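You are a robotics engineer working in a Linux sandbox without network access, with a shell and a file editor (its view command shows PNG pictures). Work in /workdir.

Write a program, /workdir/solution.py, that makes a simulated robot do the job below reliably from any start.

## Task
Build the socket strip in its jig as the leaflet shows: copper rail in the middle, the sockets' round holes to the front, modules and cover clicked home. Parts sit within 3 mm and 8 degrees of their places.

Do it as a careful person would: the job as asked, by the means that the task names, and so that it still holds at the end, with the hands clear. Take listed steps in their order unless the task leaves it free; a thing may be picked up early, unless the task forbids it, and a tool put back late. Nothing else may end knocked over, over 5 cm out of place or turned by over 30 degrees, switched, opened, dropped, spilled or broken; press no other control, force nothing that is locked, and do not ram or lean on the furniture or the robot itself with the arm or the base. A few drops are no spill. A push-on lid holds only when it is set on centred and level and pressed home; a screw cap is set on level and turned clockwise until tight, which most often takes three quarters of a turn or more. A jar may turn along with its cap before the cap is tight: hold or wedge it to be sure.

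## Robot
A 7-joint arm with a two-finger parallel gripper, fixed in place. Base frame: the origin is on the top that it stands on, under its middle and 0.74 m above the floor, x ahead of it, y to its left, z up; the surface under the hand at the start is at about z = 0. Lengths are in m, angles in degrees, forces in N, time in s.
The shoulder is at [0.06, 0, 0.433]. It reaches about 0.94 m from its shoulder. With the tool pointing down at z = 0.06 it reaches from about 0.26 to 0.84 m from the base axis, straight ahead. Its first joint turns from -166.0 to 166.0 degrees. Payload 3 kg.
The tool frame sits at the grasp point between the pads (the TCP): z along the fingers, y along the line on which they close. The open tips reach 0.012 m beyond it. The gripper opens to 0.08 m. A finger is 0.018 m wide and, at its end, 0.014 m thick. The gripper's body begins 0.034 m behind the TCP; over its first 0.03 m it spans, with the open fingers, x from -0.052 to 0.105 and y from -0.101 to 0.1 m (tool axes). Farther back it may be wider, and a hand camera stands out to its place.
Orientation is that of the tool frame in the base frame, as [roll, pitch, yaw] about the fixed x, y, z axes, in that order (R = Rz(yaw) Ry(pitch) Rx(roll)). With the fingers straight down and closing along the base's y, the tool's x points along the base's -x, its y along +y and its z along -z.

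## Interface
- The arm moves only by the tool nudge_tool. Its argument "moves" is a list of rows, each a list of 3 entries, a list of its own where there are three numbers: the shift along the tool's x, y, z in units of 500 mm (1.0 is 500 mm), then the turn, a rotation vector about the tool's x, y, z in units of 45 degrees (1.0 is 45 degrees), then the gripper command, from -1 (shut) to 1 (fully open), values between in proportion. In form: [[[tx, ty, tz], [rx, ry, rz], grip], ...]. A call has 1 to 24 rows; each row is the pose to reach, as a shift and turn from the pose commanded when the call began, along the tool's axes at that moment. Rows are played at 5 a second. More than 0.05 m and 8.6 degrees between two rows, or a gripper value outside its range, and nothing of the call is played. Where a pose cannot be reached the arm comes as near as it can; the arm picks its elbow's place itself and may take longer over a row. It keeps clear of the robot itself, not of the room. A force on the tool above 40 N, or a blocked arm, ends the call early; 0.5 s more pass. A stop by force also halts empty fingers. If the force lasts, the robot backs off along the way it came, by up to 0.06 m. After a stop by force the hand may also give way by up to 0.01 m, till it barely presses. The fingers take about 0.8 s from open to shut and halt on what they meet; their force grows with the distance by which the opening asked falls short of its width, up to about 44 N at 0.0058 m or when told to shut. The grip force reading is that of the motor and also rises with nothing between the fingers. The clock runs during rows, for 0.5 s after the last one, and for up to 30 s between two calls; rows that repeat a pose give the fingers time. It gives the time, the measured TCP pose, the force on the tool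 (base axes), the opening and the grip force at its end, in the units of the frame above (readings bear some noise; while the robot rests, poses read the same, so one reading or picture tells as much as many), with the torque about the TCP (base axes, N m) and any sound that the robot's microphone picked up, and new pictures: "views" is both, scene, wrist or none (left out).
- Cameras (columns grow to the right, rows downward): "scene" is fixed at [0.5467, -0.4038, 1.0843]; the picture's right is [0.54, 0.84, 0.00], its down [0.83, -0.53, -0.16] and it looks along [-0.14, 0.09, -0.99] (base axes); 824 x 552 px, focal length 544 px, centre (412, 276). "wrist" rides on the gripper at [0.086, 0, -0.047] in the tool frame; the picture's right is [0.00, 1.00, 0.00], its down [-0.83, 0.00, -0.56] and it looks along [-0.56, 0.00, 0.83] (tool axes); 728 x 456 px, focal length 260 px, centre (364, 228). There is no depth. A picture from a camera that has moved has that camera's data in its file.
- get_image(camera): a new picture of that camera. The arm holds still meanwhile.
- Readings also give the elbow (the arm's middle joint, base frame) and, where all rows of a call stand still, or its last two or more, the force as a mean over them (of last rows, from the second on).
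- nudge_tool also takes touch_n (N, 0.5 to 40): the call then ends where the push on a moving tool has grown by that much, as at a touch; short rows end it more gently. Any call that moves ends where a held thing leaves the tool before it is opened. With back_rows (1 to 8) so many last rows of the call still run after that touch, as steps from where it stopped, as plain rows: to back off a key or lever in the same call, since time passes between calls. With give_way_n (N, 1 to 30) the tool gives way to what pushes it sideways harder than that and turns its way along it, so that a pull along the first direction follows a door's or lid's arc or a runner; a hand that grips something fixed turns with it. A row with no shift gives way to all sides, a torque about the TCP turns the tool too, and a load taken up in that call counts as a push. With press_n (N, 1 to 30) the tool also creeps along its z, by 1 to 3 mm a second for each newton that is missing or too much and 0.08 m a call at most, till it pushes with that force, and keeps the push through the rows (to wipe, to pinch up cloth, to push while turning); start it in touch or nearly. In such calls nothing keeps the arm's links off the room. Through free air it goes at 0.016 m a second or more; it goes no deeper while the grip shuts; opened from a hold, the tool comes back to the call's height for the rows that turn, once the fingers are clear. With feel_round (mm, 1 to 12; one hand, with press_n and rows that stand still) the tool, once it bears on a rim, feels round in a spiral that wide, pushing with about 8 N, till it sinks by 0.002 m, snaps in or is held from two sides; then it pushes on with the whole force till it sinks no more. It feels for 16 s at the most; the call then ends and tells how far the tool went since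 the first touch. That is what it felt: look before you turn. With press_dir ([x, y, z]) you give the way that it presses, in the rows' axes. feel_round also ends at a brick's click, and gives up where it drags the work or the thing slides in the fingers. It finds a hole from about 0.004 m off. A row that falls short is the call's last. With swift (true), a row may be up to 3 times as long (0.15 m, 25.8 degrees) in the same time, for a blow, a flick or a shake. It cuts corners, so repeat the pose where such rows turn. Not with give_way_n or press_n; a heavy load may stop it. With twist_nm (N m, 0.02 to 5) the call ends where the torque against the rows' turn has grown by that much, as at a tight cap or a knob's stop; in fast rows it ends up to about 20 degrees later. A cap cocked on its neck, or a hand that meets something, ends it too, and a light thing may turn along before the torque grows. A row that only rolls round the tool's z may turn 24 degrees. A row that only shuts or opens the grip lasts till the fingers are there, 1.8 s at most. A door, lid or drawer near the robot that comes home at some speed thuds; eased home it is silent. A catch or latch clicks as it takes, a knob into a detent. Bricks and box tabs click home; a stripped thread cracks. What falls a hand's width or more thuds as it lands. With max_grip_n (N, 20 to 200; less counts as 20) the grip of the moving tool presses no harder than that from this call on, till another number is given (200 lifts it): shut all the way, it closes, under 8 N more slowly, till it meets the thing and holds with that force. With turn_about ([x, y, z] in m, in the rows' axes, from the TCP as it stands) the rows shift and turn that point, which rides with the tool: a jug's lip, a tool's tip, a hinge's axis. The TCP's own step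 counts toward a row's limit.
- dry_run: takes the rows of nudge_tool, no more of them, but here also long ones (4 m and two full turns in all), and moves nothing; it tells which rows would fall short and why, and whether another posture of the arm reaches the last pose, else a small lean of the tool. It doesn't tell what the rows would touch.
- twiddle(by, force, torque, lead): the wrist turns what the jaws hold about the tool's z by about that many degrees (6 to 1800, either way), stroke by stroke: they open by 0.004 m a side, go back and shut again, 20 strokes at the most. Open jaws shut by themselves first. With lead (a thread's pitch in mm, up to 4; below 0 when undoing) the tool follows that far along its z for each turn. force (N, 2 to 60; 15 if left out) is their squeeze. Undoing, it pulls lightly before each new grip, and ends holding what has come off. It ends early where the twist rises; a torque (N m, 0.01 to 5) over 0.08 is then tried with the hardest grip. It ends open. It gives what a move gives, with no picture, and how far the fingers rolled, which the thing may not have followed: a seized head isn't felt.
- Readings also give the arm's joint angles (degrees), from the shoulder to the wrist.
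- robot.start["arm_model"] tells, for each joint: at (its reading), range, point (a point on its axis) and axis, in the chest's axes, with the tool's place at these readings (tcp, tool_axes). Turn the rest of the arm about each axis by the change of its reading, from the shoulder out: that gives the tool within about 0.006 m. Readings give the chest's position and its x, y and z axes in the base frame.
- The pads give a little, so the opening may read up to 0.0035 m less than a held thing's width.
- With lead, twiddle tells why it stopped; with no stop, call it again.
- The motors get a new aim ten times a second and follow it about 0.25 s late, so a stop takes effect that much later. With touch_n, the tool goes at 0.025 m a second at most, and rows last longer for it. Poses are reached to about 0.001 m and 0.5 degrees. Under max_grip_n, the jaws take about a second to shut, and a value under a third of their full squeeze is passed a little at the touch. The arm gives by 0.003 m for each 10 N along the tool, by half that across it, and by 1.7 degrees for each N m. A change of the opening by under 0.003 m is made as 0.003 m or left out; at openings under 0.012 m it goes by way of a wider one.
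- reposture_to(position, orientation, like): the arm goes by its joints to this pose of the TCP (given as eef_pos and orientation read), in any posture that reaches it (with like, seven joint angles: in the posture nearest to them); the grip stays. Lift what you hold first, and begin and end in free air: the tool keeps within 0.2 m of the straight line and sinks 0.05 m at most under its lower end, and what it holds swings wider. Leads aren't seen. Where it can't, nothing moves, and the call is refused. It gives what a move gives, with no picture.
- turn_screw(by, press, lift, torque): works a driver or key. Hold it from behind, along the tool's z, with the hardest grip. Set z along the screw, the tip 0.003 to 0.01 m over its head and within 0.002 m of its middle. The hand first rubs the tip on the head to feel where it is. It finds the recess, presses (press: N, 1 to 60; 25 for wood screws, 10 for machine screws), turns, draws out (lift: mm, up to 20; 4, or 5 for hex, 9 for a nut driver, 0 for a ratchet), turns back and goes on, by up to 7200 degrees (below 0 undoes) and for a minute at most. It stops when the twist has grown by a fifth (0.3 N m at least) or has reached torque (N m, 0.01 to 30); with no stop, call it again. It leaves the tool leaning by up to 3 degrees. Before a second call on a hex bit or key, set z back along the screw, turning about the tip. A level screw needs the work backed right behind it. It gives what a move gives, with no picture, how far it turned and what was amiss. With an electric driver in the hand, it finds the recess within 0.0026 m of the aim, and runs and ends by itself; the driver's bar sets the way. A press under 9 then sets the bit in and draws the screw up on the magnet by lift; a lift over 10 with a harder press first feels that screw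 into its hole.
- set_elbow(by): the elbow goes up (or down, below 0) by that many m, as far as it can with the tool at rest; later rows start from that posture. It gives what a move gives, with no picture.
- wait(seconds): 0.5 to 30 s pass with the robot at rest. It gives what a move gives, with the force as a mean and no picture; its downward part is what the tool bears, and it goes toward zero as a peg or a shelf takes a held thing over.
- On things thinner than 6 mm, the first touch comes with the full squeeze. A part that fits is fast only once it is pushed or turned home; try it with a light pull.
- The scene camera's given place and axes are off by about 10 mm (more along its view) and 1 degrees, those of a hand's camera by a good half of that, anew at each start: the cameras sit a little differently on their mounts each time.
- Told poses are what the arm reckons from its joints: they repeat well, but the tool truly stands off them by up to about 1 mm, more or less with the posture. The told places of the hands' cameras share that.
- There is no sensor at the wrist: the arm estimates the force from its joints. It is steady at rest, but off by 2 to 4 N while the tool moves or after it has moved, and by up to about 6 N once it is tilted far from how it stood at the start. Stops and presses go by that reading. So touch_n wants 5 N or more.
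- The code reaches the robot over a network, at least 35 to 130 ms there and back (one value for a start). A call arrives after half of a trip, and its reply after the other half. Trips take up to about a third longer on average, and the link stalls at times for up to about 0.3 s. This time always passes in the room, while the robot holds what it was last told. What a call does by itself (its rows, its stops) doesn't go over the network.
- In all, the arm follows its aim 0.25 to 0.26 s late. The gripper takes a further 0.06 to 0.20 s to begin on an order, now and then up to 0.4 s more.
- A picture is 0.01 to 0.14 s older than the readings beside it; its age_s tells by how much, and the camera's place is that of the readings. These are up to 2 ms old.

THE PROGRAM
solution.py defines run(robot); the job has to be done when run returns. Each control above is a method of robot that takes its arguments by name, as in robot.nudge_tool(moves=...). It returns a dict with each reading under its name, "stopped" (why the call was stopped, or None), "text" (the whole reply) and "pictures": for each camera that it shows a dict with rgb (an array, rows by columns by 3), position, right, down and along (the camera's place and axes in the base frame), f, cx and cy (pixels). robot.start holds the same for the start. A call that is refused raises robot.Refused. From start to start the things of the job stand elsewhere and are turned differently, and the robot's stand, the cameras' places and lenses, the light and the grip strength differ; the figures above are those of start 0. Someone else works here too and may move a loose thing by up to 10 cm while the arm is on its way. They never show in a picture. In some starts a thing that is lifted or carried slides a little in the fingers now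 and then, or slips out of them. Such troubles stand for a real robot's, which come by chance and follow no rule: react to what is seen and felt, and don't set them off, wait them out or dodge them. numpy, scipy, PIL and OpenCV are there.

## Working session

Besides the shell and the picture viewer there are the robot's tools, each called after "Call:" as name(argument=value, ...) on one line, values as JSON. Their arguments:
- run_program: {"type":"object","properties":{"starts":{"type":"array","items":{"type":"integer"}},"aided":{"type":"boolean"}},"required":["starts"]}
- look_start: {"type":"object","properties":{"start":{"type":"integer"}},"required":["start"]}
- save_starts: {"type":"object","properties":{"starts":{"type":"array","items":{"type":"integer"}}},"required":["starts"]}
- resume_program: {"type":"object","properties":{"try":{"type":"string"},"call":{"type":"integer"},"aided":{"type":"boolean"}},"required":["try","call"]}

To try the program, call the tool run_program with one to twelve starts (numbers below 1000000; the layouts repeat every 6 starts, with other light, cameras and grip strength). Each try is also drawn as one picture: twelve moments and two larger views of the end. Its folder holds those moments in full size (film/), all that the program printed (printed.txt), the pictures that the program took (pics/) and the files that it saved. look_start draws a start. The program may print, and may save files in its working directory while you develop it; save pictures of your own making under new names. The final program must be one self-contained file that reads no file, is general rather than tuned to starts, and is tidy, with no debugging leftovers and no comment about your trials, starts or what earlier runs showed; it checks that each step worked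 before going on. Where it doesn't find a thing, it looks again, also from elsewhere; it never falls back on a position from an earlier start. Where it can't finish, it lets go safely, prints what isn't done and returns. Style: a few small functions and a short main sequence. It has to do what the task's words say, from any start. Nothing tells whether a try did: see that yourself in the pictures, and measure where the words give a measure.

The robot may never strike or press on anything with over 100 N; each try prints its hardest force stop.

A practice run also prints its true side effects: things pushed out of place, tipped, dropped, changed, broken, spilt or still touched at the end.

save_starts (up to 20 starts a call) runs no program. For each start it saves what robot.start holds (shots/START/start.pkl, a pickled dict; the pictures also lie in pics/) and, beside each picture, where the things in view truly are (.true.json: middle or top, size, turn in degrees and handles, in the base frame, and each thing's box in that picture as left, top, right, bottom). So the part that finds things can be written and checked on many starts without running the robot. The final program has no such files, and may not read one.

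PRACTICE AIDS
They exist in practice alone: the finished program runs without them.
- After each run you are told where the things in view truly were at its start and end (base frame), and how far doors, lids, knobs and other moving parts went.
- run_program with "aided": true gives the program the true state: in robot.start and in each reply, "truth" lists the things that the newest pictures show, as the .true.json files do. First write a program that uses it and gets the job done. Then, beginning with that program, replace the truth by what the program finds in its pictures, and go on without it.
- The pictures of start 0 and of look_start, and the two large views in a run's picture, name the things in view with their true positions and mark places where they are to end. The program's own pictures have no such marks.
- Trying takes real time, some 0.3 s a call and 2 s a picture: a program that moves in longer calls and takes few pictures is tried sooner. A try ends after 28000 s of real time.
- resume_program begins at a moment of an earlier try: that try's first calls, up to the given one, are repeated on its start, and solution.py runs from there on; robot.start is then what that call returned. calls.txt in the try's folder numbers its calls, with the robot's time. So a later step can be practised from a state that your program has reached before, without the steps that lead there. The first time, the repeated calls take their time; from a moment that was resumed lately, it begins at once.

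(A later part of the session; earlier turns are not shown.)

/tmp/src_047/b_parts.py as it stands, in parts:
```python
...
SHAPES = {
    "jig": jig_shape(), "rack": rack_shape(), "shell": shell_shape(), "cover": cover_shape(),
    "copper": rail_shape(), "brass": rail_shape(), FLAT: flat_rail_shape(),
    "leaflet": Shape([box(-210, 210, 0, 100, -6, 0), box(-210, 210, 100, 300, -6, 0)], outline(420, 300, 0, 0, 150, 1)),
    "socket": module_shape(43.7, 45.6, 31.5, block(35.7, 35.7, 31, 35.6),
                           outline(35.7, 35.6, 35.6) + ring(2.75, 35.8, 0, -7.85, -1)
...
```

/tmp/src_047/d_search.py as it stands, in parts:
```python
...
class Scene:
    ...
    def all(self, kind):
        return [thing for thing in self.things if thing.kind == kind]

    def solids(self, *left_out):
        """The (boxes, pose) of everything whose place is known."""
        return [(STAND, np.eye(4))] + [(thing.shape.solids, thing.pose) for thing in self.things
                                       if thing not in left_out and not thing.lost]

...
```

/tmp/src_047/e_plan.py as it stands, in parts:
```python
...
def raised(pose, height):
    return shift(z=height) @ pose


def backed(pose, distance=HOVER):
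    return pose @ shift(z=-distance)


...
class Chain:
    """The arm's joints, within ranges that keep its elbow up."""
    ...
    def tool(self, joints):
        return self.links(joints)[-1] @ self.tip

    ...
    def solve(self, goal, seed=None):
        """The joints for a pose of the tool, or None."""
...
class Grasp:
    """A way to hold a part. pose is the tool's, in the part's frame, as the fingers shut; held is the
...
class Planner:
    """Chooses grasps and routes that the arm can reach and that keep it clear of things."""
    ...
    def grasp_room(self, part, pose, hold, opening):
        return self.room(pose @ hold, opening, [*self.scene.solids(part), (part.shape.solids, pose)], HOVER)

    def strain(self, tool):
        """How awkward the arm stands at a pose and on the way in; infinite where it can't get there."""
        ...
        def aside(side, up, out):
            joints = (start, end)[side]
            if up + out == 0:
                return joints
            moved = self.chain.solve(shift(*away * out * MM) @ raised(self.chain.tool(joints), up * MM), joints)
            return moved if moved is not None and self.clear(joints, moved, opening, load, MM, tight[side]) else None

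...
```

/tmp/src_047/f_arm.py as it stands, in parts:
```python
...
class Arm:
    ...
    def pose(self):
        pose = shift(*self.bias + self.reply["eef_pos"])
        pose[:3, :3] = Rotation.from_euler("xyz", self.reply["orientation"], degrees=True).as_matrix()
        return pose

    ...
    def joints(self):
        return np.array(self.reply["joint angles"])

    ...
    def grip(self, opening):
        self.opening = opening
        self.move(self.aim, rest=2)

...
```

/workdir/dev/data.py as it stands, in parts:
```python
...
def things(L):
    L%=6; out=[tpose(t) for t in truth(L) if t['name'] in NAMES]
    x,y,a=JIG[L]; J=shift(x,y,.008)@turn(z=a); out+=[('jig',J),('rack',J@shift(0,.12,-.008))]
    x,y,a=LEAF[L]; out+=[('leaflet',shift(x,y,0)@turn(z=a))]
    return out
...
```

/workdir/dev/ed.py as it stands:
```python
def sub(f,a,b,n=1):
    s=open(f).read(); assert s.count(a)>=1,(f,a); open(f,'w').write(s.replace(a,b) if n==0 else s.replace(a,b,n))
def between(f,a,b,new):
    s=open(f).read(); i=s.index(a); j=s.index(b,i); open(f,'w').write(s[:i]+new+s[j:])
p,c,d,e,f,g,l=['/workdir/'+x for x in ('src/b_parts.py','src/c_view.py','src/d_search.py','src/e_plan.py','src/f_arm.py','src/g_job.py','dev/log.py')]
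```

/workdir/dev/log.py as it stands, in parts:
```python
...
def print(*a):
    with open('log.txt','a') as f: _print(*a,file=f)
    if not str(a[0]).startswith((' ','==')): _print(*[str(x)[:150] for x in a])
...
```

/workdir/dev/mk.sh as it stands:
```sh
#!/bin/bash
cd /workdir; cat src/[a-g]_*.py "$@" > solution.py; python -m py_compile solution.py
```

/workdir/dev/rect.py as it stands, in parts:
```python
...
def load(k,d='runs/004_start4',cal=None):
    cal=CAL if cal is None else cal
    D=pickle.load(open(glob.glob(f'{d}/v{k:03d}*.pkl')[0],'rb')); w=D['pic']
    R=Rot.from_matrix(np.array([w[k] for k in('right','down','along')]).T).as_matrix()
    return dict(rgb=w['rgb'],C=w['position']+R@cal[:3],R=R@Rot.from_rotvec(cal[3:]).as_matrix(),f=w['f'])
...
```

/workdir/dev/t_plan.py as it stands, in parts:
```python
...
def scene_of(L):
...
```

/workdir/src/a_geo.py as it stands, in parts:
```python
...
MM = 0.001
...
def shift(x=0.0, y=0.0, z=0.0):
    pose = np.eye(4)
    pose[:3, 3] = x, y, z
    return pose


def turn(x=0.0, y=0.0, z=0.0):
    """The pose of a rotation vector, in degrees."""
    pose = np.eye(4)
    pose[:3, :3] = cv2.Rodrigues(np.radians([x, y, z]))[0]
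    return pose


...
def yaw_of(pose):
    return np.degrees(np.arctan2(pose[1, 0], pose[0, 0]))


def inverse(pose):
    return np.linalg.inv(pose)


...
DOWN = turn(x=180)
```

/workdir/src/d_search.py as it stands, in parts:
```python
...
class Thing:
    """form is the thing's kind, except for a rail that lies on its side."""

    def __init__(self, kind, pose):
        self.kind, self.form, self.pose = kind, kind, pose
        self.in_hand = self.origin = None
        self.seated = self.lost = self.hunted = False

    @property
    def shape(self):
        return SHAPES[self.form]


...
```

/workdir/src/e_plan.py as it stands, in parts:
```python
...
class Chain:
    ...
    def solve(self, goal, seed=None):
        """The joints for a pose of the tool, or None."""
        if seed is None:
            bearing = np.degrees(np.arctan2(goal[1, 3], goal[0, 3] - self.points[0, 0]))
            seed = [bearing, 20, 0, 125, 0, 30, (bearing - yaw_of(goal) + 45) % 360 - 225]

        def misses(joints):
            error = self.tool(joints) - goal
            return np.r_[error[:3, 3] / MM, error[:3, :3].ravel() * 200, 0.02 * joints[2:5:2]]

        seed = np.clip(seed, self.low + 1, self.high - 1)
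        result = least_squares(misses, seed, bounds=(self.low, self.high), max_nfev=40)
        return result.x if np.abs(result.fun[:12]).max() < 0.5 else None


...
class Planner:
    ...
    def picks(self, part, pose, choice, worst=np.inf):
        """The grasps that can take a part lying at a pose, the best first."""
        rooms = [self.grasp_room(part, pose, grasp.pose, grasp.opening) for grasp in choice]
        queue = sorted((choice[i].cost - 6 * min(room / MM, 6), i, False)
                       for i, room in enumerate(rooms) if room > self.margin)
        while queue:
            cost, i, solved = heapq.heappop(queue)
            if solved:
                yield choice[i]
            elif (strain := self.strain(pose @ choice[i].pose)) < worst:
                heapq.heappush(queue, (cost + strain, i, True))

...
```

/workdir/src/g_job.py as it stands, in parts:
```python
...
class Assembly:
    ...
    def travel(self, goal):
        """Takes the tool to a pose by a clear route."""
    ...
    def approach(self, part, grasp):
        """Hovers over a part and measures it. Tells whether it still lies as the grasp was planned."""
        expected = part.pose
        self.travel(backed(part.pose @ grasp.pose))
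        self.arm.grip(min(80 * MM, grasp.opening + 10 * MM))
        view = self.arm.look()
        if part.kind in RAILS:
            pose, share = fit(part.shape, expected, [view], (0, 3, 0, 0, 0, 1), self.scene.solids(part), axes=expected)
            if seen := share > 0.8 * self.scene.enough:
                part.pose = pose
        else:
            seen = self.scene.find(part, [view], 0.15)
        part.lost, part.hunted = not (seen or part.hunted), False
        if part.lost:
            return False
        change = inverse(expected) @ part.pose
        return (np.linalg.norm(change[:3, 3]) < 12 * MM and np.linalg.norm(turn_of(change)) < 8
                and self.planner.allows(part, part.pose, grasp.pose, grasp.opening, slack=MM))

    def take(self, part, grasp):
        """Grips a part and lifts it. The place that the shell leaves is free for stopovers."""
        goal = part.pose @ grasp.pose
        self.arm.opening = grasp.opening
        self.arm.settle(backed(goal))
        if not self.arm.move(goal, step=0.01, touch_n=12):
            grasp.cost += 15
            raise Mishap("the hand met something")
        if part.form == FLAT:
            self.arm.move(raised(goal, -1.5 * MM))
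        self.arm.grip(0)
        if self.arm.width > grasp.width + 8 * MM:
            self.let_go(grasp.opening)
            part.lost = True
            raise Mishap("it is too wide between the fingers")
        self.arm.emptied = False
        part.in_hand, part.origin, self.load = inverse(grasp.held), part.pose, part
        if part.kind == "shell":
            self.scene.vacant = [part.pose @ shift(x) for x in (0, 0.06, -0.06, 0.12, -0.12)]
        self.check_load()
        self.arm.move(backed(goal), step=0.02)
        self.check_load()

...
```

```bash
cd /workdir; sed -n 285,332p runs/047_start89/log.txt | cut -c1-210; echo ------; n=$(grep -n '^!   refused' runs/047_start83/log.txt | head -1 | cut -d: -f1); sed -n "$((n-8)),$((n+36))p" runs/047_start83/log.txt | cut -c1-170
```

```text
    move take [ 0.3  0.3 -0.2 -0.  -0.2 -0.1] t297 F[0.6, 0.9, 0.4] w45.4 g37.8
    swing [-32.  28.   0. 140.   0.  12. -32.] off 1.0 z108 t299 F[0.5, -1.0, -1.9] w45.4 g37.9
    swing [-32.  32.   0. 139.   0.   9. -32.] off 1.0 z87 t300 F[1.5, -1.7, -1.0] w45.4 g38.3
  look v34 bias [0.7 1.5 0.1]
  load [-0.3  0.2 -0.6  0.1  0.1  0.1] 0.62 [(0.63, [-0.3, 0.2, -0.7, 0.1, 0.3, 0.1])]
  base [-0.   0.1 -0.  -0.   0.   0. ] 0.71
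    move settle [-0.2  0.6 -0.1  0.3 -0.1  0.2] t301 F[1.7, -1.2, -0.8] w45.4 g38.1
    move settle [-0.2  0.6 -0.2  0.3 -0.1  0.2] t302 F[1.7, -1.2, -0.8] w45.4 g37.8
    move settle [-0.4 -0.5 -0.3  0.3 -0.1  0.2] t303 F[-0.8, -1.1, -0.4] w45.4 g37.3
    move settle [-0.4 -0.5 -0.3  0.3 -0.1  0.2] t304 F[-0.9, -1.1, -0.5] w45.4 g37.5
    move push_home [-0.3 -0.2 -1.6  0.3 -0.2  0.2] t306 F[1.6, -0.8, 2.2] w45.4 g37.9
    move push_home [-0.5 -0.2 -2.4  0.3 -0.1  0.2] t307 F[1.9, -1.0, 4.3] w45.4 g37.5
    move push_home [-0.2 -0.4 -3.4  0.3 -0.2  0.1] t307 F[2.6, 0.0, 6.3] w45.4 g38.1
    move push_home [-0.6 -0.4 -4.6  0.3 -0.1  0.2] t308 F[-1.1, 0.7, 11.2] w45.4 g37.8
    move push_home [-0.7 -0.3 -5.8  0.3 -0.2  0.2] t309 F[0.2, 2.7, 13.2] w45.4 g37.5
    move push_home [-0.7 -0.4 -4.   0.3 -0.1  0.1] t310 F[1.5, 1.5, 9.4] w45.4 g37.7 heard=snap
    move grip [-0.4 -0.3 -4.   0.3 -0.1  0.2] t312 F[2.1, -1.5, 0.5] w58.3 g0.0
    move let_go [ 0.  -0.8 -0.1  0.3 -0.1  0.2] t313 F[1.1, 0.7, -1.8] w58.3 g0.0
  look v35 bias [0.2 1.5 0.5]
  base [-0.9 -0.2 -0.   0.   0.  -0.1] 0.58
  sits socket [ 0.4  0.   0.   0.2 -0.9 -0. ] 0.65
== socket real 1053s
  plan socket (224.9,-55.9,0.0) yaw 7.5 tilt 0.0 (0, 0, 20, 0) via (238.9,-370.8,0.0) yaw 7.9 tilt 0.0 2.5 3s
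    swing [-32.  24.  -0. 142.  -0.  14. -32.] off 0.0 z129 t318 F[1.1, 0.5, -0.7] w58.3 g0.1
    swing [ -57.   26.    9.  156.  -35.    8. -107.] off 0.0 z77 t320 F[2.1, -2.8, 0.4] w58.3 g0.1
!   refused it found no way there; nothing moved
    move <genexpr> [-0.  -0.2 -0.  -0.  -0.   0.1] t321 F[1.7, -2.3, -1.7] w58.3 g0.0
    move <genexpr> [-0.3 -0.5 -0.2  0.1  0.1  0.1] t322 F[0.7, -1.4, -1.0] w58.3 g0.1
    move <genexpr> [-0.7 -0.1  0.1  0.2  0.2 -0. ] t323 F[1.8, -1.9, -1.8] w58.3 g0.1
    move <genexpr> [ 0.2 -0.1  0.3  0.   0.3 -0.2] t324 F[0.9, -2.6, -1.5] w58.3 g0.1
    move <genexpr> [ 0.6 -1.1 -0.3  0.1  0.1 -0.1] t326 F[1.9, -1.3, -0.3] w58.3 g0.0
    move <genexpr> [-0.1 -1.  -0.2 -0.   0.2 -0. ] t327 F[2.1, -3.0, -0.6] w58.3 g0.0
    swing [ -83.   28.   18.  171.  -71.    3. -182.] off 26.0 z92 t327 F[2.1, -3.0, -0.6] w58.3 g0.0
!   refused it found no way there; nothing moved
    move <genexpr> [ 0.4  1.8 -1.9 -0.7  0.   0. ] t328 F[0.1, -3.0, 0.9] w58.3 g0.0 out of reach, approached as far as the arm can=row 1 (row 1: the arm would meet the robot's body; short by 0.003 m and 1.0 de
!   swing [ -62.   32.    4.  171.  -55.   -7. -192.] off 46.0 z88 t328 F[0.1, -3.0, 0.9] w58.3 g0.0 out of reach, approached as far as the arm can=row 1 (row 1: the arm would meet the robot's body; short by 0.
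socket: the arm didn't get there
    move install [ 0.1  0.1 -0.3 -0.  -0.   0. ] t329 F[0.1, -3.0, 0.8] w58.3 g0.1
  plan socket (224.9,-55.9,0.0) yaw 7.5 tilt 0.0 (0, 0, 20, 0) via (238.9,-370.8,0.0) yaw 7.9 tilt 0.0 2.5 4s
!   refused it found no way there; nothing moved
    move <genexpr> [ 2.1  8.9 -9.9 -2.7  0.7  0.1] t333 F[0.1, -3.1, 0.9] w58.3 g0.0 out of reach, approached as far as the arm can=row 1 (row 1: the arm would meet the robot's body; short by 0.013 m and 3.0 de
!   swing [ -85.   35.   19.  170.  -70.    6. -184.] off 23.0 z88 t333 F[0.1, -3.1, 0.9] w58.3 g0.0 out of reach, approached as far as the arm can=row 1 (row 1: the arm would meet the robot's body; short by 0.
socket: the arm didn't get there
    move install [-0.  0.  0. -0. -0.  0.] t334 F[0.1, -3.0, 0.9] w58.3 g0.1
  plan socket (224.9,-55.9,0.0) yaw 7.5 tilt 0.0 (0, 0, 20, 0) via (238.9,-370.8,0.0) yaw 7.9 tilt 0.0 2.5 4s
!   refused it found no way there; nothing moved
    move <genexpr> [ 2.1  8.9 -9.9 -2.7  0.7  0.1] t338 F[0.1, -3.0, 0.9] w58.3 g0.1 out of reach, approached as far as the arm can=row 1 (row 1: the arm would meet the robot's body; short by 0.014 m and 3.0 de
!   swing [ -85.   35.   19.  170.  -70.    6. -184.] off 23.0 z88 t338 F[0.1, -3.0, 0.9] w58.3 g0.1 out of reach, approached as far as the arm can=row 1 (row 1: the arm would meet the robot's body; short by 0.
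------
    move let_go [ 0.   0.2 -0.2 -0.2 -0.2 -0.2] t342 F[-1.1, -0.1, 0.7] w58.5 g0.1
  look v35 bias [ 0.2 -0.7  0.1]
  base [-0.2 -0.3 -0.   0.   0.  -0. ] 0.61
  sits socket [ 1.1 -0.  -0.2 -0.1 -0.6  0.1] 0.73
== socket real 1063s
  plan socket (224.5,-57.7,0.0) yaw 7.5 tilt 0.0 (0, 0, 20, 0) via (238.9,-372.0,0.0) yaw 7.9 tilt 0.0 2.5 4s
    swing [-33.  24.   1. 142.   1.  14. -33.] off 0.0 z129 t346 F[-1.2, 1.4, 1.4] w58.5 g0.0
    swing [ -58.   26.   10.  156.  -35.    9. -108.] off 1.0 z77 t349 F[-1.3, -0.1, 0.4] w58.5 g0.2
!   refused it found no way there; nothing moved
    move <genexpr> [-0.4 -0.4 -0.5 -0.1  0.   0. ] t350 F[-0.9, 0.0, 0.5] w58.5 g0.0
    move <genexpr> [-0.4 -0.3 -0.6  0.1 -0.1  0.2] t351 F[-1.9, -0.5, 0.2] w58.5 g0.1
    move <genexpr> [-0.2 -1.  -0.4 -0.2  0.1  0. ] t352 F[-0.4, -0.6, 1.1] w58.5 g0.0
    move <genexpr> [-0.  -0.2 -0.6 -0.1 -0.   0.2] t354 F[-1.6, 0.1, 0.2] w58.5 g0.1
    move <genexpr> [ 0.5 -0.1  0.  -0.   0.1  0.2] t355 F[-2.2, -0.2, -0.7] w58.5 g0.0
    move <genexpr> [ 1.2 -0.7 -0.1  0.1  0.1 -0.1] t356 F[-1.5, 0.6, 0.9] w58.5 g0.0
    swing [ -84.   28.   18.  171.  -70.    3. -183.] off 1.0 z92 t356 F[-1.5, 0.6, 0.9] w58.5 g0.0
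!   refused it found no way there; nothing moved
    move <genexpr> [ 0.9 -0.2 -0.9  0.2  0.   0.1] t357 F[-1.1, 0.6, 0.7] w58.5 g0.1
    move <genexpr> [ 0.9 -0.1 -0.5  0.   0.1  0.2] t358 F[0.3, 0.1, 0.7] w58.5 g0.1
    swing [ -63.   32.    3.  170.  -61.   -7. -188.] off 25.0 z72 t358 F[0.3, 0.1, 0.7] w58.5 g0.1
    move grip [ 0.9 -0.2 -0.5  0.   0.1  0.1] t359 F[0.2, 0.1, 0.8] w68.3 g0.0
  look v36 bias [ 0.  -0.8  0.7]
  find socket [(0.57, 0.56)] (224.3,-57.2,0.0) yaw 6.9 tilt 0.0 [-0.2  0.5 -0.  -0.   0.  -0.6] 1s
    move settle [ 0.1  0.  -0.1  0.   0.   0. ] t362 F[-0.2, 0.4, 0.6] w58.5 g0.0
    move take [-0.2  0.   0.3  0.   0.   0.1] t364 F[-0.6, 1.4, 0.8] w58.5 g0.1
    move grip [-0.  -0.4 -0.5 -0.1  0.   0.1] t366 F[-1.3, 1.4, 3.7] w49.6 g30.8
    move take [-0.2 -0.5 -0.4 -0.   0.1  0.1] t367 F[-2.6, 1.3, 1.5] w49.3 g29.7
!   refused it found no way there; nothing moved
    move <genexpr> [-0.2 -0.3 -0.6 -0.1  0.3  0.1] t370 F[-1.2, 0.6, -0.3] w49.3 g30.1
    move <genexpr> [-0.5 -0.7 -0.1  0.   0.1  0.4] t371 F[-2.2, 0.1, 0.9] w49.3 g29.9
    swing [ -82.   28.   17.  171.  -71.    2. -181.] off 20.0 z92 t371 F[-2.2, 0.1, 0.9] w49.3 g29.9
!   refused it found no way there; nothing moved
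    move <genexpr> [-0.6  0.1  0.1  0.   0.1 -0.3] t373 F[-2.1, 0.3, 1.9] w49.3 g30.3
    move <genexpr> [-0.2 -0.2  0.2  0.2 -0.1  0.1] t374 F[-0.8, 1.7, 1.0] w49.3 g29.9
    move <genexpr> [-0.1  0.1 -0.8 -0.4 -0.  -0.1] t375 F[-2.0, 1.4, 2.3] w49.3 g30.2
    move <genexpr> [-0.3  0.5  0.3  0.1  0.3 -0.1] t376 F[-1.5, 0.2, 1.0] w49.3 g30.3
    move <genexpr> [-0.3 -0.2  0.2  0.1  0.1 -0. ] t378 F[-0.1, 0.5, 1.5] w49.3 g30.2
    move <genexpr> [-0.4  0.9  0.3  0.2 -0.1 -0.3] t379 F[-1.4, 0.2, -0.3] w49.3 g29.7
    move <genexpr> [-0.3  0.4 -0.2 -0.  -0.1 -0.3] t380 F[-1.5, 0.6, 0.8] w49.3 g30.2
    move <genexpr> [-0.4  0.1 -0.4  0.1 -0.  -0.1] t382 F[-1.5, 0.1, 1.1] w49.3 g30.7
    move <genexpr> [-0.2  0.5 -0.6 -0.1 -0.1 -0.2] t383 F[-1.8, 0.2, 0.5] w49.3 g30.0
    move <genexpr> [ 0.2  0.4 -0.2  0.2 -0.2 -0.1] t384 F[-1.7, 0.3, 1.0] w49.3 g30.1
    move <genexpr> [ 0.5 -0.1  0.   0.2  0.3 -0.2] t385 F[-1.5, 0.3, 0.9] w49.3 g30.3
    move <genexpr> [ 0.1 -0.1  0.3 -0.2 -0.1 -0.4] t387 F[-2.5, -0.5, 2.2] w49.3 g29.4
    move <genexpr> [ 0.6 -0.5  0.2 -0.4  0.  -0.2] t388 F[-2.7, 1.1, 0.2] w49.3 g30.5
```

```bash
cd /workdir; ls runs/047_start89 | head -30; ls runs/047_start89/film; time python dev/t_plan.py 5 2
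```

```text
calls.txt
film
film.png
log.txt
pics
printed.txt
solution.py
start.pkl
v001.pkl
v002.pkl
v003.pkl
v004.pkl
v005.pkl
v006.pkl
v007.pkl
v008.pkl
v009.pkl
v010.pkl
v011.pkl
v012.pkl
v013.pkl
v014.pkl
v015.pkl
v016.pkl
v017.pkl
v018.pkl
v019.pkl
v020.pkl
v021.pkl
v022.pkl
00_0s.png
01_28s.png
02_71s.png
03_92s.png
04_115s.png
05_137s.png
06_175s.png
07_207s.png
08_260s.png
09_322s.png
10_380s.png
11_461s.png
L 5
   shell  (180, 0, 0, 0) gap4.0 ^1/6^1/7 0s
   copper  (180, 0, -14, -28) gap2.7 ^1/7^1/8 1s
   brass  (180, 0, 0, -28) gap6.2 ^1/7^1/8 0s
   brass  (180, 0, 0, -28) gap4.9 ^1/7^1/8 1s
   socket  (90, 15, 0, 0) gap6.2 ^1/7[-62  24  -5 165   0   6  -7]^1/7 via yaw 8 (180, 0, 0, 0) gap6.2 ^1/7^1/9 4s
   socket  (90, 25, 0, 10) gap6.2 ^2/7[-124   25   12  162    5   18   11]^2/7 via yaw 8 (180, 0, 0, 0) gap6.2 ^1/7^2/11 4s
   socket  (90, 55, 0, 0) gap6.1 ^3/11[-81  39  15 146  13  49  10]^2/8 via yaw 8 (180, 0, 0, 0) gap6.2 ^3/12^2/11 4s
   socket  (0, 0, 20, 0) gap3.7 ^4/13[ -63   32    4  171  -54   -7 -193]^3/15 via yaw 8 (180, 0, 0, 0) gap6.2 ^1/7^2/11 6s
   charger  (270, 0, 0, 0) gap6.2 ^1/7[ -12   42    0  118    0   20 -115]^4/9 via yaw 8 (180, 0, 0, 0) gap6.2 ^1/7^2/10 4s
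   surge  (180, 0, 0, 0) gap6.2 ^1/7^3/10 0s
   switch  (180, 0, 0, 0) gap6.2 ^2/9^3/10 1s
   breaker  (180, 0, 0, 0) gap6.2 ^2/10^2/13 1s
   boot  (180, 0, 0, 0) gap6.2 ^2/10^3/13 1s
   cover  (180, 0, 0, 0) gap6.2 ^2/10^2/11 1s
L 2
   shell  (180, 0, 0, 0) gap4.0 ^1/6^1/7 0s
   copper  (180, 0, -10, -28) gap5.8 ^1/7^1/8 1s
   brass  (180, 0, 0, -28) gap6.2 ^1/7^1/8 0s
   brass  (180, 0, 0, -28) gap6.2 ^1/7^1/8 0s
   socket  (90, 15, 0, 0) gap6.2 ^2/7[-89  25  10 164   1   6  15]^1/7 via yaw 2 (180, 0, 0, 0) gap6.2 ^1/7^1/9 4s
   socket  (90, 25, 0, 0) gap6.2 ^1/7[-55  26  17 163   5  15  16]^1/7 via yaw 2 (180, 0, 0, 0) gap6.2 ^1/7^2/11 4s
   socket  (90, 35, 0, 0) gap6.2 ^2/7[-84  28  -6 156  -4  31  -4]^1/7 via yaw 2 (180, 0, 0, 0) gap6.2 ^2/9^2/11 3s
   socket  (90, 55, 0, 0) gap6.1 ^4/11[-91  38  10 147   9  50   7]^1/7 via yaw 2 (180, 0, 0, 0) gap6.2 ^2/12^2/11 4s
   charger  (180, 0, 0, 0) gap6.2 ^1/7^2/11 0s
   surge  (180, 0, 0, 0) gap5.5 ^1/7^3/10 1s
   switch  (180, 0, 0, 0) gap6.2 ^2/9^2/13 1s
   breaker  (90, 0, 0, 0) gap6.2 ^2/10[-23  69   0  61   0  49  49]^4/9 via yaw 2 (180, 0, 0, 0) gap6.2 ^1/7^2/10 4s
   boot  (180, 0, 0, 0) gap6.2 ^2/10^2/13 1s
   cover  (180, 0, 0, 0) gap6.2 ^2/10^2/11 1s
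real	0m52.363s
user	0m52.219s
sys	0m0.092s
```

```bash
cd /workdir; cat > /tmp/t1.py <<'E'
exec(open('/workdir/dev/t_plan.py').read().split("if __name__")[0])
sc,J=scene_of(5); st=pickle.load(open('/workdir/shots/5/start.pkl','rb')); ch=Chain(st); pl=Planner(ch,sc)
for t in sc.things: print(t.kind,(t.pose[:3,3]*1000).round(),round(yaw_of(t.pose)))
socks=sorted(sc.all('socket'),key=lambda p:-np.linalg.norm(p.pose[:3,3]-[.06,0,0]))
part=[s for s in socks if abs(s.pose[0,3]-.225)<.01][0]
for s in socks:
    if s is not part: sc.things.remove(s)
for k in ('shell','copper','brass'):
    for t in sc.all(k): sc.things.remove(t)
import itertools
body=SHAPES['socket'].solids[0]
ways=itertools.product(range(0,360,15),(0,-10,-20,15,25,35,45,55,65),(0,10,-10,20,-20,30,-30),(0,10))
for w in ways:
    g=Grasp('socket',*w); r=pl.grasp_room(part,part.pose,g.pose,g.opening)
    if r>0.0:
        q=ch.solve(backed(part.pose@g.pose)); q2=ch.solve(part.pose@g.pose)
        if q is not None and q2 is not None: print(w,round(r*1000,1),round(g.cost),round(pl.strain(part.pose@g.pose),1),q.round(),round(g.width*1000))
E
python /tmp/t1.py; cat dev/data.py | head -30
```

```text
shell [ 239. -372.    0.] 8
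brass [ 400. -130.    6.] 0
copper [ 400. -100.    6.] 0
brass [ 400. -160.    6.] 0
boot [ 714. -169.    0.] 43
socket [ 147. -232.    0.] 31
socket [  10. -209.    0.] -38
socket [225. -58.   0.] 7
socket [ 209. -126.    0.] 2
switch [ 654. -300.    0.] 3
breaker [ 701. -245.    0.] 8
charger [ 619. -114.    0.] 13
surge [ 623. -198.    0.] -3
cover [ 633. -378.    0.] 5
jig [ 400. -250.    8.] 0
rack [ 400. -130.    0.] 0
leaflet [479. -55.   5.] 1
(0, 0, 20, 0) 3.7 41 23.9 [ -63.   32.    4.  171.  -54.   -7. -193.] 46
(0, -10, 10, 10) 0.7 31 27.1 [ -39.   29.   -8.  165.  -90.   -2. -143.] 46
(0, -10, 20, 10) 3.1 51 22.4 [ -62.   28.   13.  171.  -35.    5. -199.] 46
(90, 55, 20, 10) 0.1 74 3.6 [-54.  40.  11. 144.  10.  53.  21.] 44
(345, 0, 20, 10) 3.3 68 25.4 [ -47.   37.  -15.  171.  -65.  -24. -173.] 55
exec(open('/workdir/dev/tools.py').read())
import json
np.set_printoptions(suppress=True,linewidth=160)
NAMES={'bottom shell':'shell','brass rail':'rail','copper rail':'rail','cord boot':'boot','socket module':'socket','switch module':'switch','breaker module':'breaker','charger module':'charger','surge module':'surge','strip cover':'cover'}
def tpose(t):
    k=NAMES.get(t['name']); dx={'shell':-8.5,'boot':13}.get(k,0)*MM
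    return k,shift(t['centre'][0],t['centre'][1],t['foot_top_z'][0])@turn(z=t['yaw'])@shift(dx)
def truth(L):
    out={}
    for s in range(L%6,32,6):
        for f in glob.glob(f'/workdir/shots/{s}/pics/*.true.json'):
            d=json.load(open(f)); d=d['things'] if isinstance(d,dict) else d
            for t in d: out[(t['name'],round(t['centre'][0],2),round(t['centre'][1],2))]=t
    return list(out.values())
JIG={0:(.45,-.2,0),3:(.45,-.2,0),4:(.45,-.2,0),2:(.4,-.25,0),5:(.4,-.25,0),1:(.2,-.45,90)}
LEAF={0:(.543,.142,1),1:(-.159,-.505,87),2:(.421,.053,1),3:(.514,.086,1),4:(.494,.119,-16),5:(.477,.042,1)}
def things(L):
    L%=6; out=[tpose(t) for t in truth(L) if t['name'] in NAMES]
    x,y,a=JIG[L]; J=shift(x,y,.008)@turn(z=a); out+=[('jig',J),('rack',J@shift(0,.12,-.008))]
    x,y,a=LEAF[L]; out+=[('leaflet',shift(x,y,0)@turn(z=a))]
    return out
def startview(s):
    d=pickle.load(open(f'/workdir/shots/{s}/start.pkl','rb')); v=View(d['pictures']['wrist'],0.08,np.zeros(6)); v.name=f's{s}'; return v
```

View /workdir/runs/047_start89/film/09_322s.png

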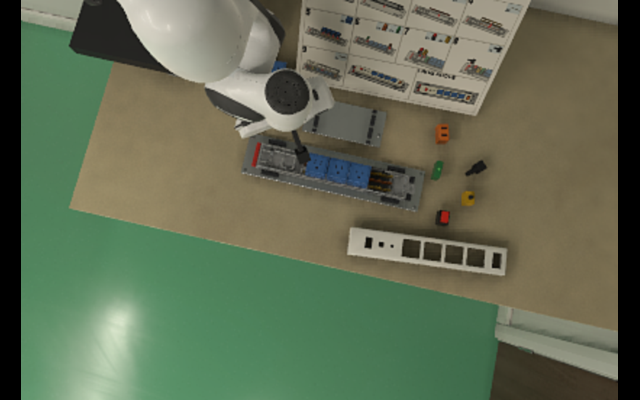

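```bash
cd /workdir; sed -n 225,240p runs/047_start89/calls.txt | cut -c1-220; python - <<'E'
import pickle,glob,numpy as np
np.set_printoptions(suppress=True,linewidth=160)
for d in sorted(glob.glob('/workdir/runs/0[34]*')):
    s=int(d.split('start')[1])
    if s%6!=5: continue
    for f in sorted(glob.glob(d+'/v*.pkl')):
        D=pickle.load(open(f,'rb'))
        if D['joints'][3]>163 and D['joints'][6]<-100: print(d[-11:],f[-8:],D['joints'])
S=pickle.load(open('/workdir/runs/047_start89/start.pkl','rb')); print(S['arm_model']['range']); print(S['chest position'], S['arm_model']['point'])
E
```

```text
225 327.4 s nudge_tool
226 328.2 s nudge_tool
227 328.9 s nudge_tool
228 332.9 s nudge_tool
229 333.6 s nudge_tool
230 337.7 s nudge_tool
231 338.4 s nudge_tool
232 342.4 s nudge_tool
233 343.1 s nudge_tool
234 347.1 s nudge_tool
235 347.9 s nudge_tool
236 351.9 s nudge_tool
237 352.7 s nudge_tool
238 356.6 s nudge_tool
239 357.3 s nudge_tool
240 361.4 s nudge_tool
036_start35 v036.pkl [ -76.7   34.9   11.6  164.9  -85.5    1.  -167.4]
036_start41 v039.pkl [ -79.3   35.4   13.1  164.5  -88.9    2.2 -165.3]
/037_start5 v037.pkl [ -97.9   39.1   26.6  164.8  -92.    13.4 -166.5]
038_start17 v049.pkl [ -77.9   34.5   12.3  165.6  -83.3    1.3 -170.1]
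039_start47 v036.pkl [ -80.1   35.1   13.4  165.   -86.6    2.2 -168.1]
039_start53 v036.pkl [ -77.8   34.6   11.8  165.1  -85.8    1.4 -168.5]
040_start59 v036.pkl [ -76.5   34.7   11.4  165.1  -85.7    1.3 -168.3]
041_start65 v036.pkl [ -81.2   35.4   14.3  165.   -86.9    2.9 -168.3]
042_start71 v036.pkl [ -76.4   34.8   11.   164.7  -87.1    0.9 -166.3]
042_start77 v037.pkl [ -72.    34.5    7.8  164.7  -85.8   -1.5 -166.6]
045_start59 v001.pkl [ -77.1   34.7   11.8  165.1  -85.2    1.6 -168.7]
045_start59 v002.pkl [ -76.6   34.5   11.3  165.2  -85.4    1.  -168.7]
046_start59 v001.pkl [ -77.1   34.7   11.8  165.1  -85.2    1.6 -168.7]
046_start59 v002.pkl [ -76.8   34.3   11.6  165.5  -83.6    1.4 -170.2]
047_start83 v036.pkl [ -77.3   34.5   11.7  165.2  -86.     1.1 -167.6]
[[-164.0, 164.0], [-99.0, 99.0], [-164.0, 164.0], [6.0, 174.0], [-164.0, 164.0], [-33.0, 179.0], [-209.0, 119.0]]
[-0.0, 0.0, 0.4329] [[0.06, 0.0, 0.0], [0.06, 0.0, 0.0], [0.0605, -0.0032, 0.316], [0.0724, -0.0849, 0.3152], [0.1139, -0.37, 0.0483], [0.1139, -0.37, 0.0483], [0.1266, -0.4571, -0.0587]]
```

```bash
cd /workdir; cat > /tmp/t2.py <<'E'
exec(open('/workdir/dev/t_plan.py').read().split("if __name__")[0])
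sc,J=scene_of(5); st=pickle.load(open('/workdir/shots/5/start.pkl','rb')); ch=Chain(st); pl=Planner(ch,sc)
part=[s for s in sc.all('socket') if abs(s.pose[0,3]-.225)<.01][0]
g=Grasp('socket',0,0,20,0); g2=Grasp('socket',180,0,0,0)
def solve(self,goal,w,k):
    bearing = np.degrees(np.arctan2(goal[1, 3], goal[0, 3] - self.points[0, 0]))
    seed = [bearing, 20, 0, 125, 0, 30, (bearing - yaw_of(goal) + 45) % 360 - 225]
    def misses(joints):
        error = self.tool(joints) - goal
        return np.r_[error[:3, 3] / MM, error[:3, :3].ravel() * 200, 0.02 * joints[2:5:2], w*max(0,joints[3]-k)]
    seed = np.clip(seed, self.low + 1, self.high - 1)
    r = least_squares(misses, seed, bounds=(self.low, self.high), max_nfev=40)
    return r.x.round(), np.abs(r.fun[:12]).max().round(2), r.nfev
for w,k in ((0,160),(.2,160),(.3,160),(.4,160),(.3,155),(.5,162)):
    print(w,k)
    for P in (part.pose@g.pose,backed(part.pose@g.pose),raised(backed(part.pose@g.pose),.02),shift(.147,-.232)@turn(z=31)@Grasp('socket',90,15,0,0).pose,shift(.2,-.17,.07)@DOWN@turn(z=180),shift(.2,-.15,.1)@DOWN@turn(z=180)):
        print('  ',*solve(ch,P,w,k))
E
python /tmp/t2.py; grep -h 'swing' runs/04[27]*/log.txt | grep -v '^!' | python -c "
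import sys,re,numpy as np
for l in sys.stdin:
    q=np.array(re.search(r'\[(.*?)\]',l).group(1).split(),float)
    if q[3]>=166: print(l[:75].strip())
" | sort | uniq -c | head -40
```

```text
0 160
   [ -49.   44.   -0.  169.  -36.  -19. -204.] 0.0 18
   [ -63.   32.    4.  171.  -54.   -7. -193.] 0.15 40
   [ -84.   28.   19.  171.  -70.    3. -182.] 0.03 27
   [-63.  35.  -3. 162.   1.  -2.  -8.] 0.0 32
   [ -95.   27.   21.  162. -100.   12.   25.] 14.89 31
   [-108.   21.   34.  168. -100.   14.   25.] 12.75 26
0.2 160
   [ -31.   48.  -18.  163.  -65.  -28. -174.] 0.02 30
   [ -72.   34.    8.  166.  -83.   -2. -169.] 0.05 40
   [ -98.   32.   29.  169.  -81.   11. -175.] 0.07 18
   [-63.  35.  -3. 162.   1.  -2.  -9.] 0.01 40
   [ -95.   27.   21.  162. -100.   12.   25.] 14.89 33
   [-108.   21.   34.  168. -100.   14.   25.] 12.7 27
0.3 160
   [ -31.   48.  -18.  163.  -65.  -28. -174.] 0.04 24
   [ -79.   35.   13.  165.  -87.    2. -167.] 0.11 25
   [-109.   36.   36.  169.  -86.   17. -173.] 0.14 30
   [-65.  35.  -6. 161. -18.  -2.   6.] 0.02 37
   [ -95.   27.   21.  162. -100.   12.   25.] 14.89 31
   [-108.   21.   34.  168. -100.   13.   26.] 12.63 26
0.4 160
   [ -31.   48.  -18.  163.  -65.  -28. -174.] 0.08 23
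   [ -83.   35.   15.  165.  -88.    4. -167.] 0.19 26
   [-113.   39.   39.  169.  -87.   21. -173.] 0.24 31
   [-66.  35.  -7. 161. -26.  -2.  12.] 0.02 25
   [ -95.   27.   21.  162. -100.   12.   25.] 14.89 27
   [-107.   21.   33.  168. -100.   13.   26.] 12.54 26
0.3 155
   [ -31.   48.  -18.  163.  -65.  -28. -174.] 0.12 22
   [ -83.   36.   16.  165.  -88.    4. -167.] 0.21 26
   [-113.   38.   38.  169.  -87.   20. -173.] 0.22 27
   [-76.  36.  -5. 157. -59.   3.  38.] 0.02 17
   [ -95.   27.   21.  162. -100.   12.   25.] 14.9 26
   [-107.   21.   34.  168. -100.   13.   26.] 12.56 27
0.5 162
   [ -31.   48.  -18.  163.  -65.  -28. -174.] 0.04 23
   [ -82.   35.   15.  165.  -88.    4. -167.] 0.17 24
   [-115.   39.   40.  169.  -88.   22. -173.] 0.29 27
   [-63.  35.  -3. 162.   1.  -2.  -8.] 0.0 32
   [ -95.   27.   21.  162. -100.   12.   25.] 14.89 30
   [-107.   21.   33.  168. -100.   13.   26.] 12.5 24
      1 swing [ -63.   32.    3.  170.  -61.   -7. -188.] off 25.0 z72 t358 F[0
      1 swing [ -63.   32.    4.  171.  -55.   -7. -193.] off 31.0 z72 t365 F[0
      1 swing [ -64.   32.    4.  169.  -64.   -6. -185.] off 22.0 z71 t353 F[0
      1 swing [ -82.   28.   17.  171.  -71.    2. -181.] off 20.0 z92 t371 F[-
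      1 swing [ -83.   28.   18.  171.  -71.    3. -182.] off 26.0 z92 t327 F[2
      1 swing [ -84.   28.   18.  171.  -70.    3. -183.] off 1.0 z92 t356 F[-1
      1 swing [ -84.   28.   19.  171.  -69.    3. -183.] off 1.0 z93 t351 F[-0
      1 swing [ -84.   28.   19.  171.  -70.    3. -182.] off 24.0 z92 t364 F[-
      1 swing [ -84.   28.   19.  171.  -70.    3. -183.] off 2.0 z92 t363 F[1.
      1 swing [ -91.   28.   -0.  170.    0.  -18. -107.] off 1.0 z75 t177 F[2.
      1 swing [ 44.  16. -40. 171.  52.  22. -60.] off 3.0 z117 t256 F[-0.9, -2
      1 swing [ 44.  16. -40. 171.  53.  22. -61.] off 3.0 z117 t241 F[0.4, -0.
      1 swing [-10.  28. -25. 166.  -2.  11. -26.] off 1.0 z71 t226 F[-0.2, 0.9
      1 swing [-16.  18.  -7. 170.  -1.   7.  -8.] off 1.0 z94 t298 F[1.1, 3.4,
      1 swing [-16.  18.  -7. 170.  -1.   7.  -8.] off 2.0 z94 t237 F[-0.4, -0.
      1 swing [-16.  18.  -7. 170.  -1.   7.  -8.] off 2.0 z94 t244 F[-0.1, -0.
      1 swing [-16.  18.  -7. 170.  -1.   7.  -8.] off 2.0 z94 t249 F[0.5, -0.8
      1 swing [-16.  19.  -7. 170.  -1.   6.  -8.] off 1.0 z93 t244 F[-2.4, -1.
      1 swing [-17.  18.  -7. 170.  -1.   7.  -8.] off 2.0 z94 t256 F[-0.4, 0.2
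      1 swing [-17.  24.  -5. 168.   0.   3.  -9.] off 1.0 z74 t238 F[-0.1, 0.6
      1 swing [-17.  24.  -6. 168.   0.   3.  -9.] off 1.0 z74 t245 F[-0.4, -0.
      1 swing [-18.  24.  -6. 168.   0.   3.  -9.] off 1.0 z73 t287 F[1.8, 1.8,
      1 swing [-19.  24.   6. 171.   6.   3. -30.] off 1.0 z73 t243 F[-0.7, -0.
      1 swing [-19.  24.  -6. 168.  -6.   3.  -5.] off 4.0 z74 t232 F[-1.9, -1.
      1 swing [-21.  12. -17. 168. -30.  24.  -8.] off 1.0 z121 t377 F[0.5, -3.
      1 swing [-30.  14.  -8. 167.  -0.   1. -38.] off 3.0 z126 t633 F[1.1, -0.
      1 swing [-33.  20.  -5. 166.   1.  -4. -38.] off 2.0 z101 t600 F[0.9, -0.
      1 swing [-34.  21.  -4. 166.   1.  -5. -39.] off 12.0 z100 t508 F[1.5, -0
      1 swing [-36.  21.  -3. 166.   1.  -5. -39.] off 1.0 z99 t522 F[0.4, -0.5
      1 swing [-37.  14.   0. 166.   0.   0. -37.] off 1.0 z130 t433 F[0.3, -1.
      1 swing [-37.  14.   0. 166.   0.   1. -37.] off 1.0 z131 t466 F[0.6, 1.4
      1 swing [-37.  14.   0. 166.   0.   1. -37.] off 2.0 z130 t492 F[1.3, 0.8
      1 swing [-37.  14.  -0. 166.  -0.   1. -37.] off 1.0 z130 t409 F[-1.8, -0
      1 swing [-37.  14.  -0. 166.  -0.   1. -37.] off 1.0 z131 t428 F[0.2, -1.
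      1 swing [-38.  20.  -3. 166.  -8.  -7. -34.] off 0.0 z103 t677 F[1.6, -0.
      1 swing [-39.  20.  -4. 167. -10.  -7. -32.] off 7.0 z104 t617 F[0.2, -0.
      1 swing [-40.  13.   0. 169.  -0.  -2. -40.] off 0.0 z128 t553 F[1.8, 0.0
      1 swing [-40.  13.   0. 169.  -0.  -2. -40.] off 1.0 z128 t510 F[0.9, 0.3
      1 swing [-40.  13.   0. 169.  -0.  -2. -40.] off 2.0 z128 t526 F[2.3, -0.
      1 swing [-40.  13.   0. 169.  -0.  -2. -40.] off 5.0 z129 t661 F[0.6, 0.3
```

```bash
cd /workdir; python - <<'E'
exec(open('dev/ed.py').read())
sub(e,'''        """The joints for a pose of the tool, or None."""
''','''        """The joints for a pose of the tool, or None. The elbow may fold less far when the wrist is turned aside."""
''')
sub(e,'''            error = self.tool(joints) - goal
            return np.r_[error[:3, 3] / MM, error[:3, :3].ravel() * 200, 0.02 * joints[2:5:2]]
''','''            error, folded = self.tool(joints) - goal, max(0, joints[3] + abs(joints[4]) / 16 - self.high[3])
            return np.r_[error[:3, 3] / MM, error[:3, :3].ravel() * 200, folded, 0.02 * joints[2:5:2]]
''')
sub(e,'np.abs(result.fun[:12]).max() < 0.5','np.abs(result.fun[:-2]).max() < 0.5')
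sub(e,'''        """The grasps that can take a part lying at a pose, the best first."""
        rooms = [self.grasp_room(part, pose, grasp.pose, grasp.opening) for grasp in choice]
        queue = sorted((choice[i].cost - 6 * min(room / MM, 6), i, False)
''','''        """The grasps that can take a part lying at a pose, the best first. None is tried a third time."""
        choice = [grasp for grasp in choice if part.failed.count(grasp) < 2]
        rooms = [self.grasp_room(part, pose, grasp.pose, grasp.opening) for grasp in choice]
        queue = sorted((choice[i].cost + 15 * (choice[i] in part.failed) - 6 * min(room / MM, 6), i, False)
''')
sub(d,'''    """form is the thing's kind, except for a rail that lies on its side."""

    def __init__(self, kind, pose):
        self.kind, self.form, self.pose = kind, kind, pose
''','''    """form is the thing's kind, except for a rail that lies on its side.
    failed lists the grasps that the hand didn't get to where the thing lies now."""

    def __init__(self, kind, pose):
        self.kind, self.form, self.pose, self.failed = kind, kind, pose, []
''')
sub(g,'''        self.travel(backed(part.pose @ grasp.pose))
        self.arm.grip(min''','''        try:
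            self.travel(backed(part.pose @ grasp.pose))
        except Mishap:
            part.failed.append(grasp)
            raise
        self.arm.grip(min''')
sub(g,'''            grasp.cost += 15
''','''            part.failed.append(grasp)
''')
sub(g,'''part.in_hand, part.origin, self.load = inverse(grasp.held), part.pose, part
''','''part.in_hand, part.origin, part.failed, self.load = inverse(grasp.held), part.pose, [], part
''')
E
dev/mk.sh dev/log.py; (python dev/t_plan.py 5 0 1 > /tmp/p1.txt & python dev/t_plan.py 2 3 4 > /tmp/p2.txt; wait); cat /tmp/p1.txt; grep -v '(180, 0, 0, 0) gap6.2 ^[0-9/]*^[0-9/]* [0-9]*s$' /tmp/p2.txt; cat /tmp/p2.txt | grep via
```

```text
L 5
   shell  (180, 0, 0, 0) gap4.0 ^1/6^1/7 0s
   copper  (180, 0, -14, -28) gap2.7 ^1/7^1/8 1s
   brass  (180, 0, 0, -28) gap6.2 ^1/7^1/8 1s
   brass  (180, 0, 0, -28) gap4.9 ^1/7^1/8 1s
   socket  (90, 15, 0, 0) gap6.2 ^1/7[-62  24  -5 165   0   6  -7]^1/7 via yaw 8 (180, 0, 0, 0) gap6.2 ^1/7^1/9 4s
   socket  (90, 25, 0, 10) gap6.2 ^2/7[-124   25   12  162    5   18   11]^2/7 via yaw 8 (180, 0, 0, 0) gap6.2 ^1/7^2/11 4s
   socket  (90, 55, 0, 0) gap6.1 ^3/11[-81  39  15 146  13  49  10]^2/8 via yaw 8 (180, 0, 0, 0) gap6.2 ^3/12^2/11 4s
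   socket  (0, 0, 20, 0) gap3.7 ^4/17[ -68   33    5  166  -79   -4 -173]^3/20 via yaw 8 (180, 0, 0, 0) gap6.2 ^1/7^2/11 6s
   charger  (270, 0, 0, 0) gap6.2 ^1/7[ -12   42    0  118    0   20 -115]^4/9 via yaw 8 (180, 0, 0, 0) gap6.2 ^1/7^2/10 4s
   surge  (180, 0, 0, 0) gap6.2 ^1/7^3/10 0s
   switch  (180, 0, 0, 0) gap6.2 ^2/9^3/10 1s
   breaker  (180, 0, 0, 0) gap6.2 ^2/10^2/13 1s
   boot  (180, 0, 0, 0) gap6.2 ^2/10^3/13 1s
   cover  (180, 0, 0, 0) gap6.2 ^2/10^2/11 1s
L 0
   shell  (180, 0, 0, 0) gap4.0 ^1/6^2/9 0s
   copper  (180, 0, 0, -28) gap6.2 ^1/7^1/8 0s
   brass  (180, 0, 0, -28) gap6.2 ^1/7^1/8 0s
   brass  (180, 0, 0, -28) gap6.2 ^1/7^1/8 0s
   socket  (180, 0, 0, 0) gap6.2 ^2/7^3/11 1s
   socket  (180, 0, 0, 0) gap6.2 ^1/7^3/11 1s
   socket  (180, 15, 0, 0) gap6.2 ^1/7^3/13 1s
   socket  (90, 45, 0, 0) gap6.2 ^3/8[-75  32   1 149   1  43   1]^1/7 via yaw -3 (180, 0, 0, 0) gap6.2 ^3/9^2/11 3s
   charger  (270, 0, 0, 0) gap6.2 ^1/7[  0  36   0 132   0  12 -94]^4/9 via yaw -3 (180, 0, 0, 0) gap6.2 ^1/7^2/11 3s
   surge  (180, 15, 0, 0) gap4.7 ^1/7^3/13 1s
   switch  (180, 0, 0, 0) gap6.2 ^2/9^3/13 1s
   breaker  (180, 0, 0, 0) gap6.2 ^3/10^2/13 1s
   boot  (195, -10, 0, 0) gap6.2 ^2/10[ -9  58   7  88   4  29 -59]^3/12 via yaw -3 (180, 0, 0, 0) gap6.2 ^1/7^2/10 5s
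   cover  (180, 0, 0, 0) gap6.2 ^2/10^3/11 1s
L 1
   shell  (180, 0, 0, 0) gap4.0 ^1/6^2/9 1s
   copper  (180, 0, 0, -28) gap6.2 ^1/7^1/8 0s
   brass  (180, 0, 0, -28) gap6.2 ^1/7^1/8 0s
   brass  (180, 0, 0, -28) gap6.2 ^1/7^1/8 0s
   socket  (180, 8, 0, 0) gap6.2 ^1/7^3/11 1s
   socket  (180, 8, 0, 0) gap6.2 ^1/7^3/11 1s
   socket  (180, 0, 0, 0) gap6.2 ^1/7^3/11 1s
   socket  (180, 0, 0, 0) gap6.2 ^1/7^3/11 1s
   charger  (270, 0, 0, 0) gap6.2 ^1/7[-99  29   0 154   3  -3  60]^2/9 via yaw 91 (180, 0, 0, 0) gap6.2 ^1/7^2/13 4s
   surge  (0, 25, 0, 4) gap6.2 ^1/7[-87  25  -6 161  -3  19  -6]^3/9 via yaw -179 (0, 0, 0, 0) gap6.2 ^1/7^2/11 5s
   switch  (0, 25, 0, 0) gap6.2 ^2/9[-64  25  12 164   3  15  11]^2/11 via yaw -179 (0, 0, 0, 0) gap6.2 ^1/7^1/9 5s
   breaker  (90, 0, 0, 0) gap6.2 ^2/9[-47  28   0 162   0 -10 -17]^2/12 via yaw 91 (180, 0, 0, 0) gap6.2 ^1/7^2/11 4s
   boot  (0, 45, 0, 0) gap6.2 ^2/14[-66  33  -1 149  -1  43  -1]^2/14 via yaw 1 (180, 0, 0, 0) gap6.2 ^2/12^2/10 5s
   cover  (180, 0, 0, 0) gap6.2 ^2/9^2/11 0s
L 2
   shell  (180, 0, 0, 0) gap4.0 ^1/6^1/7 0s
   copper  (180, 0, -10, -28) gap5.8 ^1/7^1/8 1s
   brass  (180, 0, 0, -28) gap6.2 ^1/7^1/8 0s
   brass  (180, 0, 0, -28) gap6.2 ^1/7^1/8 1s
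   surge  (180, 0, 0, 0) gap5.5 ^1/7^3/10 1s
L 3
   shell  (180, 0, 0, 0) gap4.0 ^1/6^2/9 0s
   copper  (180, 0, -18, -28) gap3.7 ^1/7^1/8 1s
   brass  (180, 0, 0, -28) gap6.2 ^1/7^1/8 0s
   brass  (180, 0, -5, -28) gap6.0 ^1/7^1/8 1s
   socket  (180, 8, 0, 0) gap6.2 ^1/7^2/11 1s
L 4
   shell  (180, 0, 0, 0) gap3.4 ^2/18^1/7 1s
   copper  (180, 0, 0, -28) gap6.2 ^1/7^1/8 1s
   brass  (180, 0, 0, -28) gap6.2 ^1/7^1/8 1s
   brass  (180, 0, 0, -28) gap6.2 ^1/7^1/8 1s
   surge  (180, 8, 0, 0) gap6.0 ^1/7^3/10 1s
   switch  (180, 0, 0, 0) gap4.5 ^2/9^3/13 1s
   socket  (90, 15, 0, 0) gap6.2 ^2/7[-89  25  10 164   1   6  15]^1/7 via yaw 2 (180, 0, 0, 0) gap6.2 ^1/7^1/9 5s
   socket  (90, 25, 0, 0) gap6.2 ^1/7[-55  26  17 163   5  15  16]^1/7 via yaw 2 (180, 0, 0, 0) gap6.2 ^1/7^2/11 4s
   socket  (90, 35, 0, 0) gap6.2 ^2/7[-84  28  -6 156  -4  31  -4]^1/7 via yaw 2 (180, 0, 0, 0) gap6.2 ^2/9^2/11 3s
   socket  (90, 55, 0, 0) gap6.1 ^4/11[-91  38  10 147   9  50   7]^1/7 via yaw 2 (180, 0, 0, 0) gap6.2 ^2/12^2/11 4s
   breaker  (90, 0, 0, 0) gap6.2 ^2/10[-23  69   0  61   0  49  49]^4/9 via yaw 2 (180, 0, 0, 0) gap6.2 ^1/7^2/10 4s
   socket  (90, 35, 0, 0) gap2.9 ^4/11[-70  32  30 166  18  15  19]^2/9 via yaw 3 (180, 0, 0, 0) gap6.2 ^2/9^2/11 5s
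   socket  (180, 45, 0, 10) gap6.2 ^2/11[  1  32 -14 157  -9  35  -8]^2/8 via yaw 3 (180, 0, 0, 0) gap6.2 ^3/10^2/11 4s
   socket  (180, 25, 0, 0) gap6.2 ^1/7[ -3  25 -10 163  -4  17  -9]^1/8 via yaw -7 (180, 0, 0, 0) gap6.2 ^1/7^1/9 5s
   socket  (90, 25, 0, 0) gap6.2 ^2/7[-82  26  18 165  23  13   9]^1/7 via yaw -7 (180, 0, 0, 0) gap6.2 ^1/7^2/11 5s
   socket  (90, 35, 0, 0) gap6.2 ^1/7[-70  28 -10 157  -7  30  -7]^1/7 via yaw -7 (180, 0, 0, 0) gap6.2 ^1/7^2/11 4s
   socket  (180, 45, 0, 10) gap5.9 ^3/11[ 27  31 -12 160  -7  34  -7]^3/8 via yaw -7 (180, 0, 0, 0) gap6.2 ^3/9^2/11 4s
   charger  (270, 0, 0, 0) gap6.2 ^1/7[ -8  45   0 110   0  24 -74]^4/12 via yaw -7 (180, 0, 0, 0) gap6.2 ^1/7^2/11 4s
```

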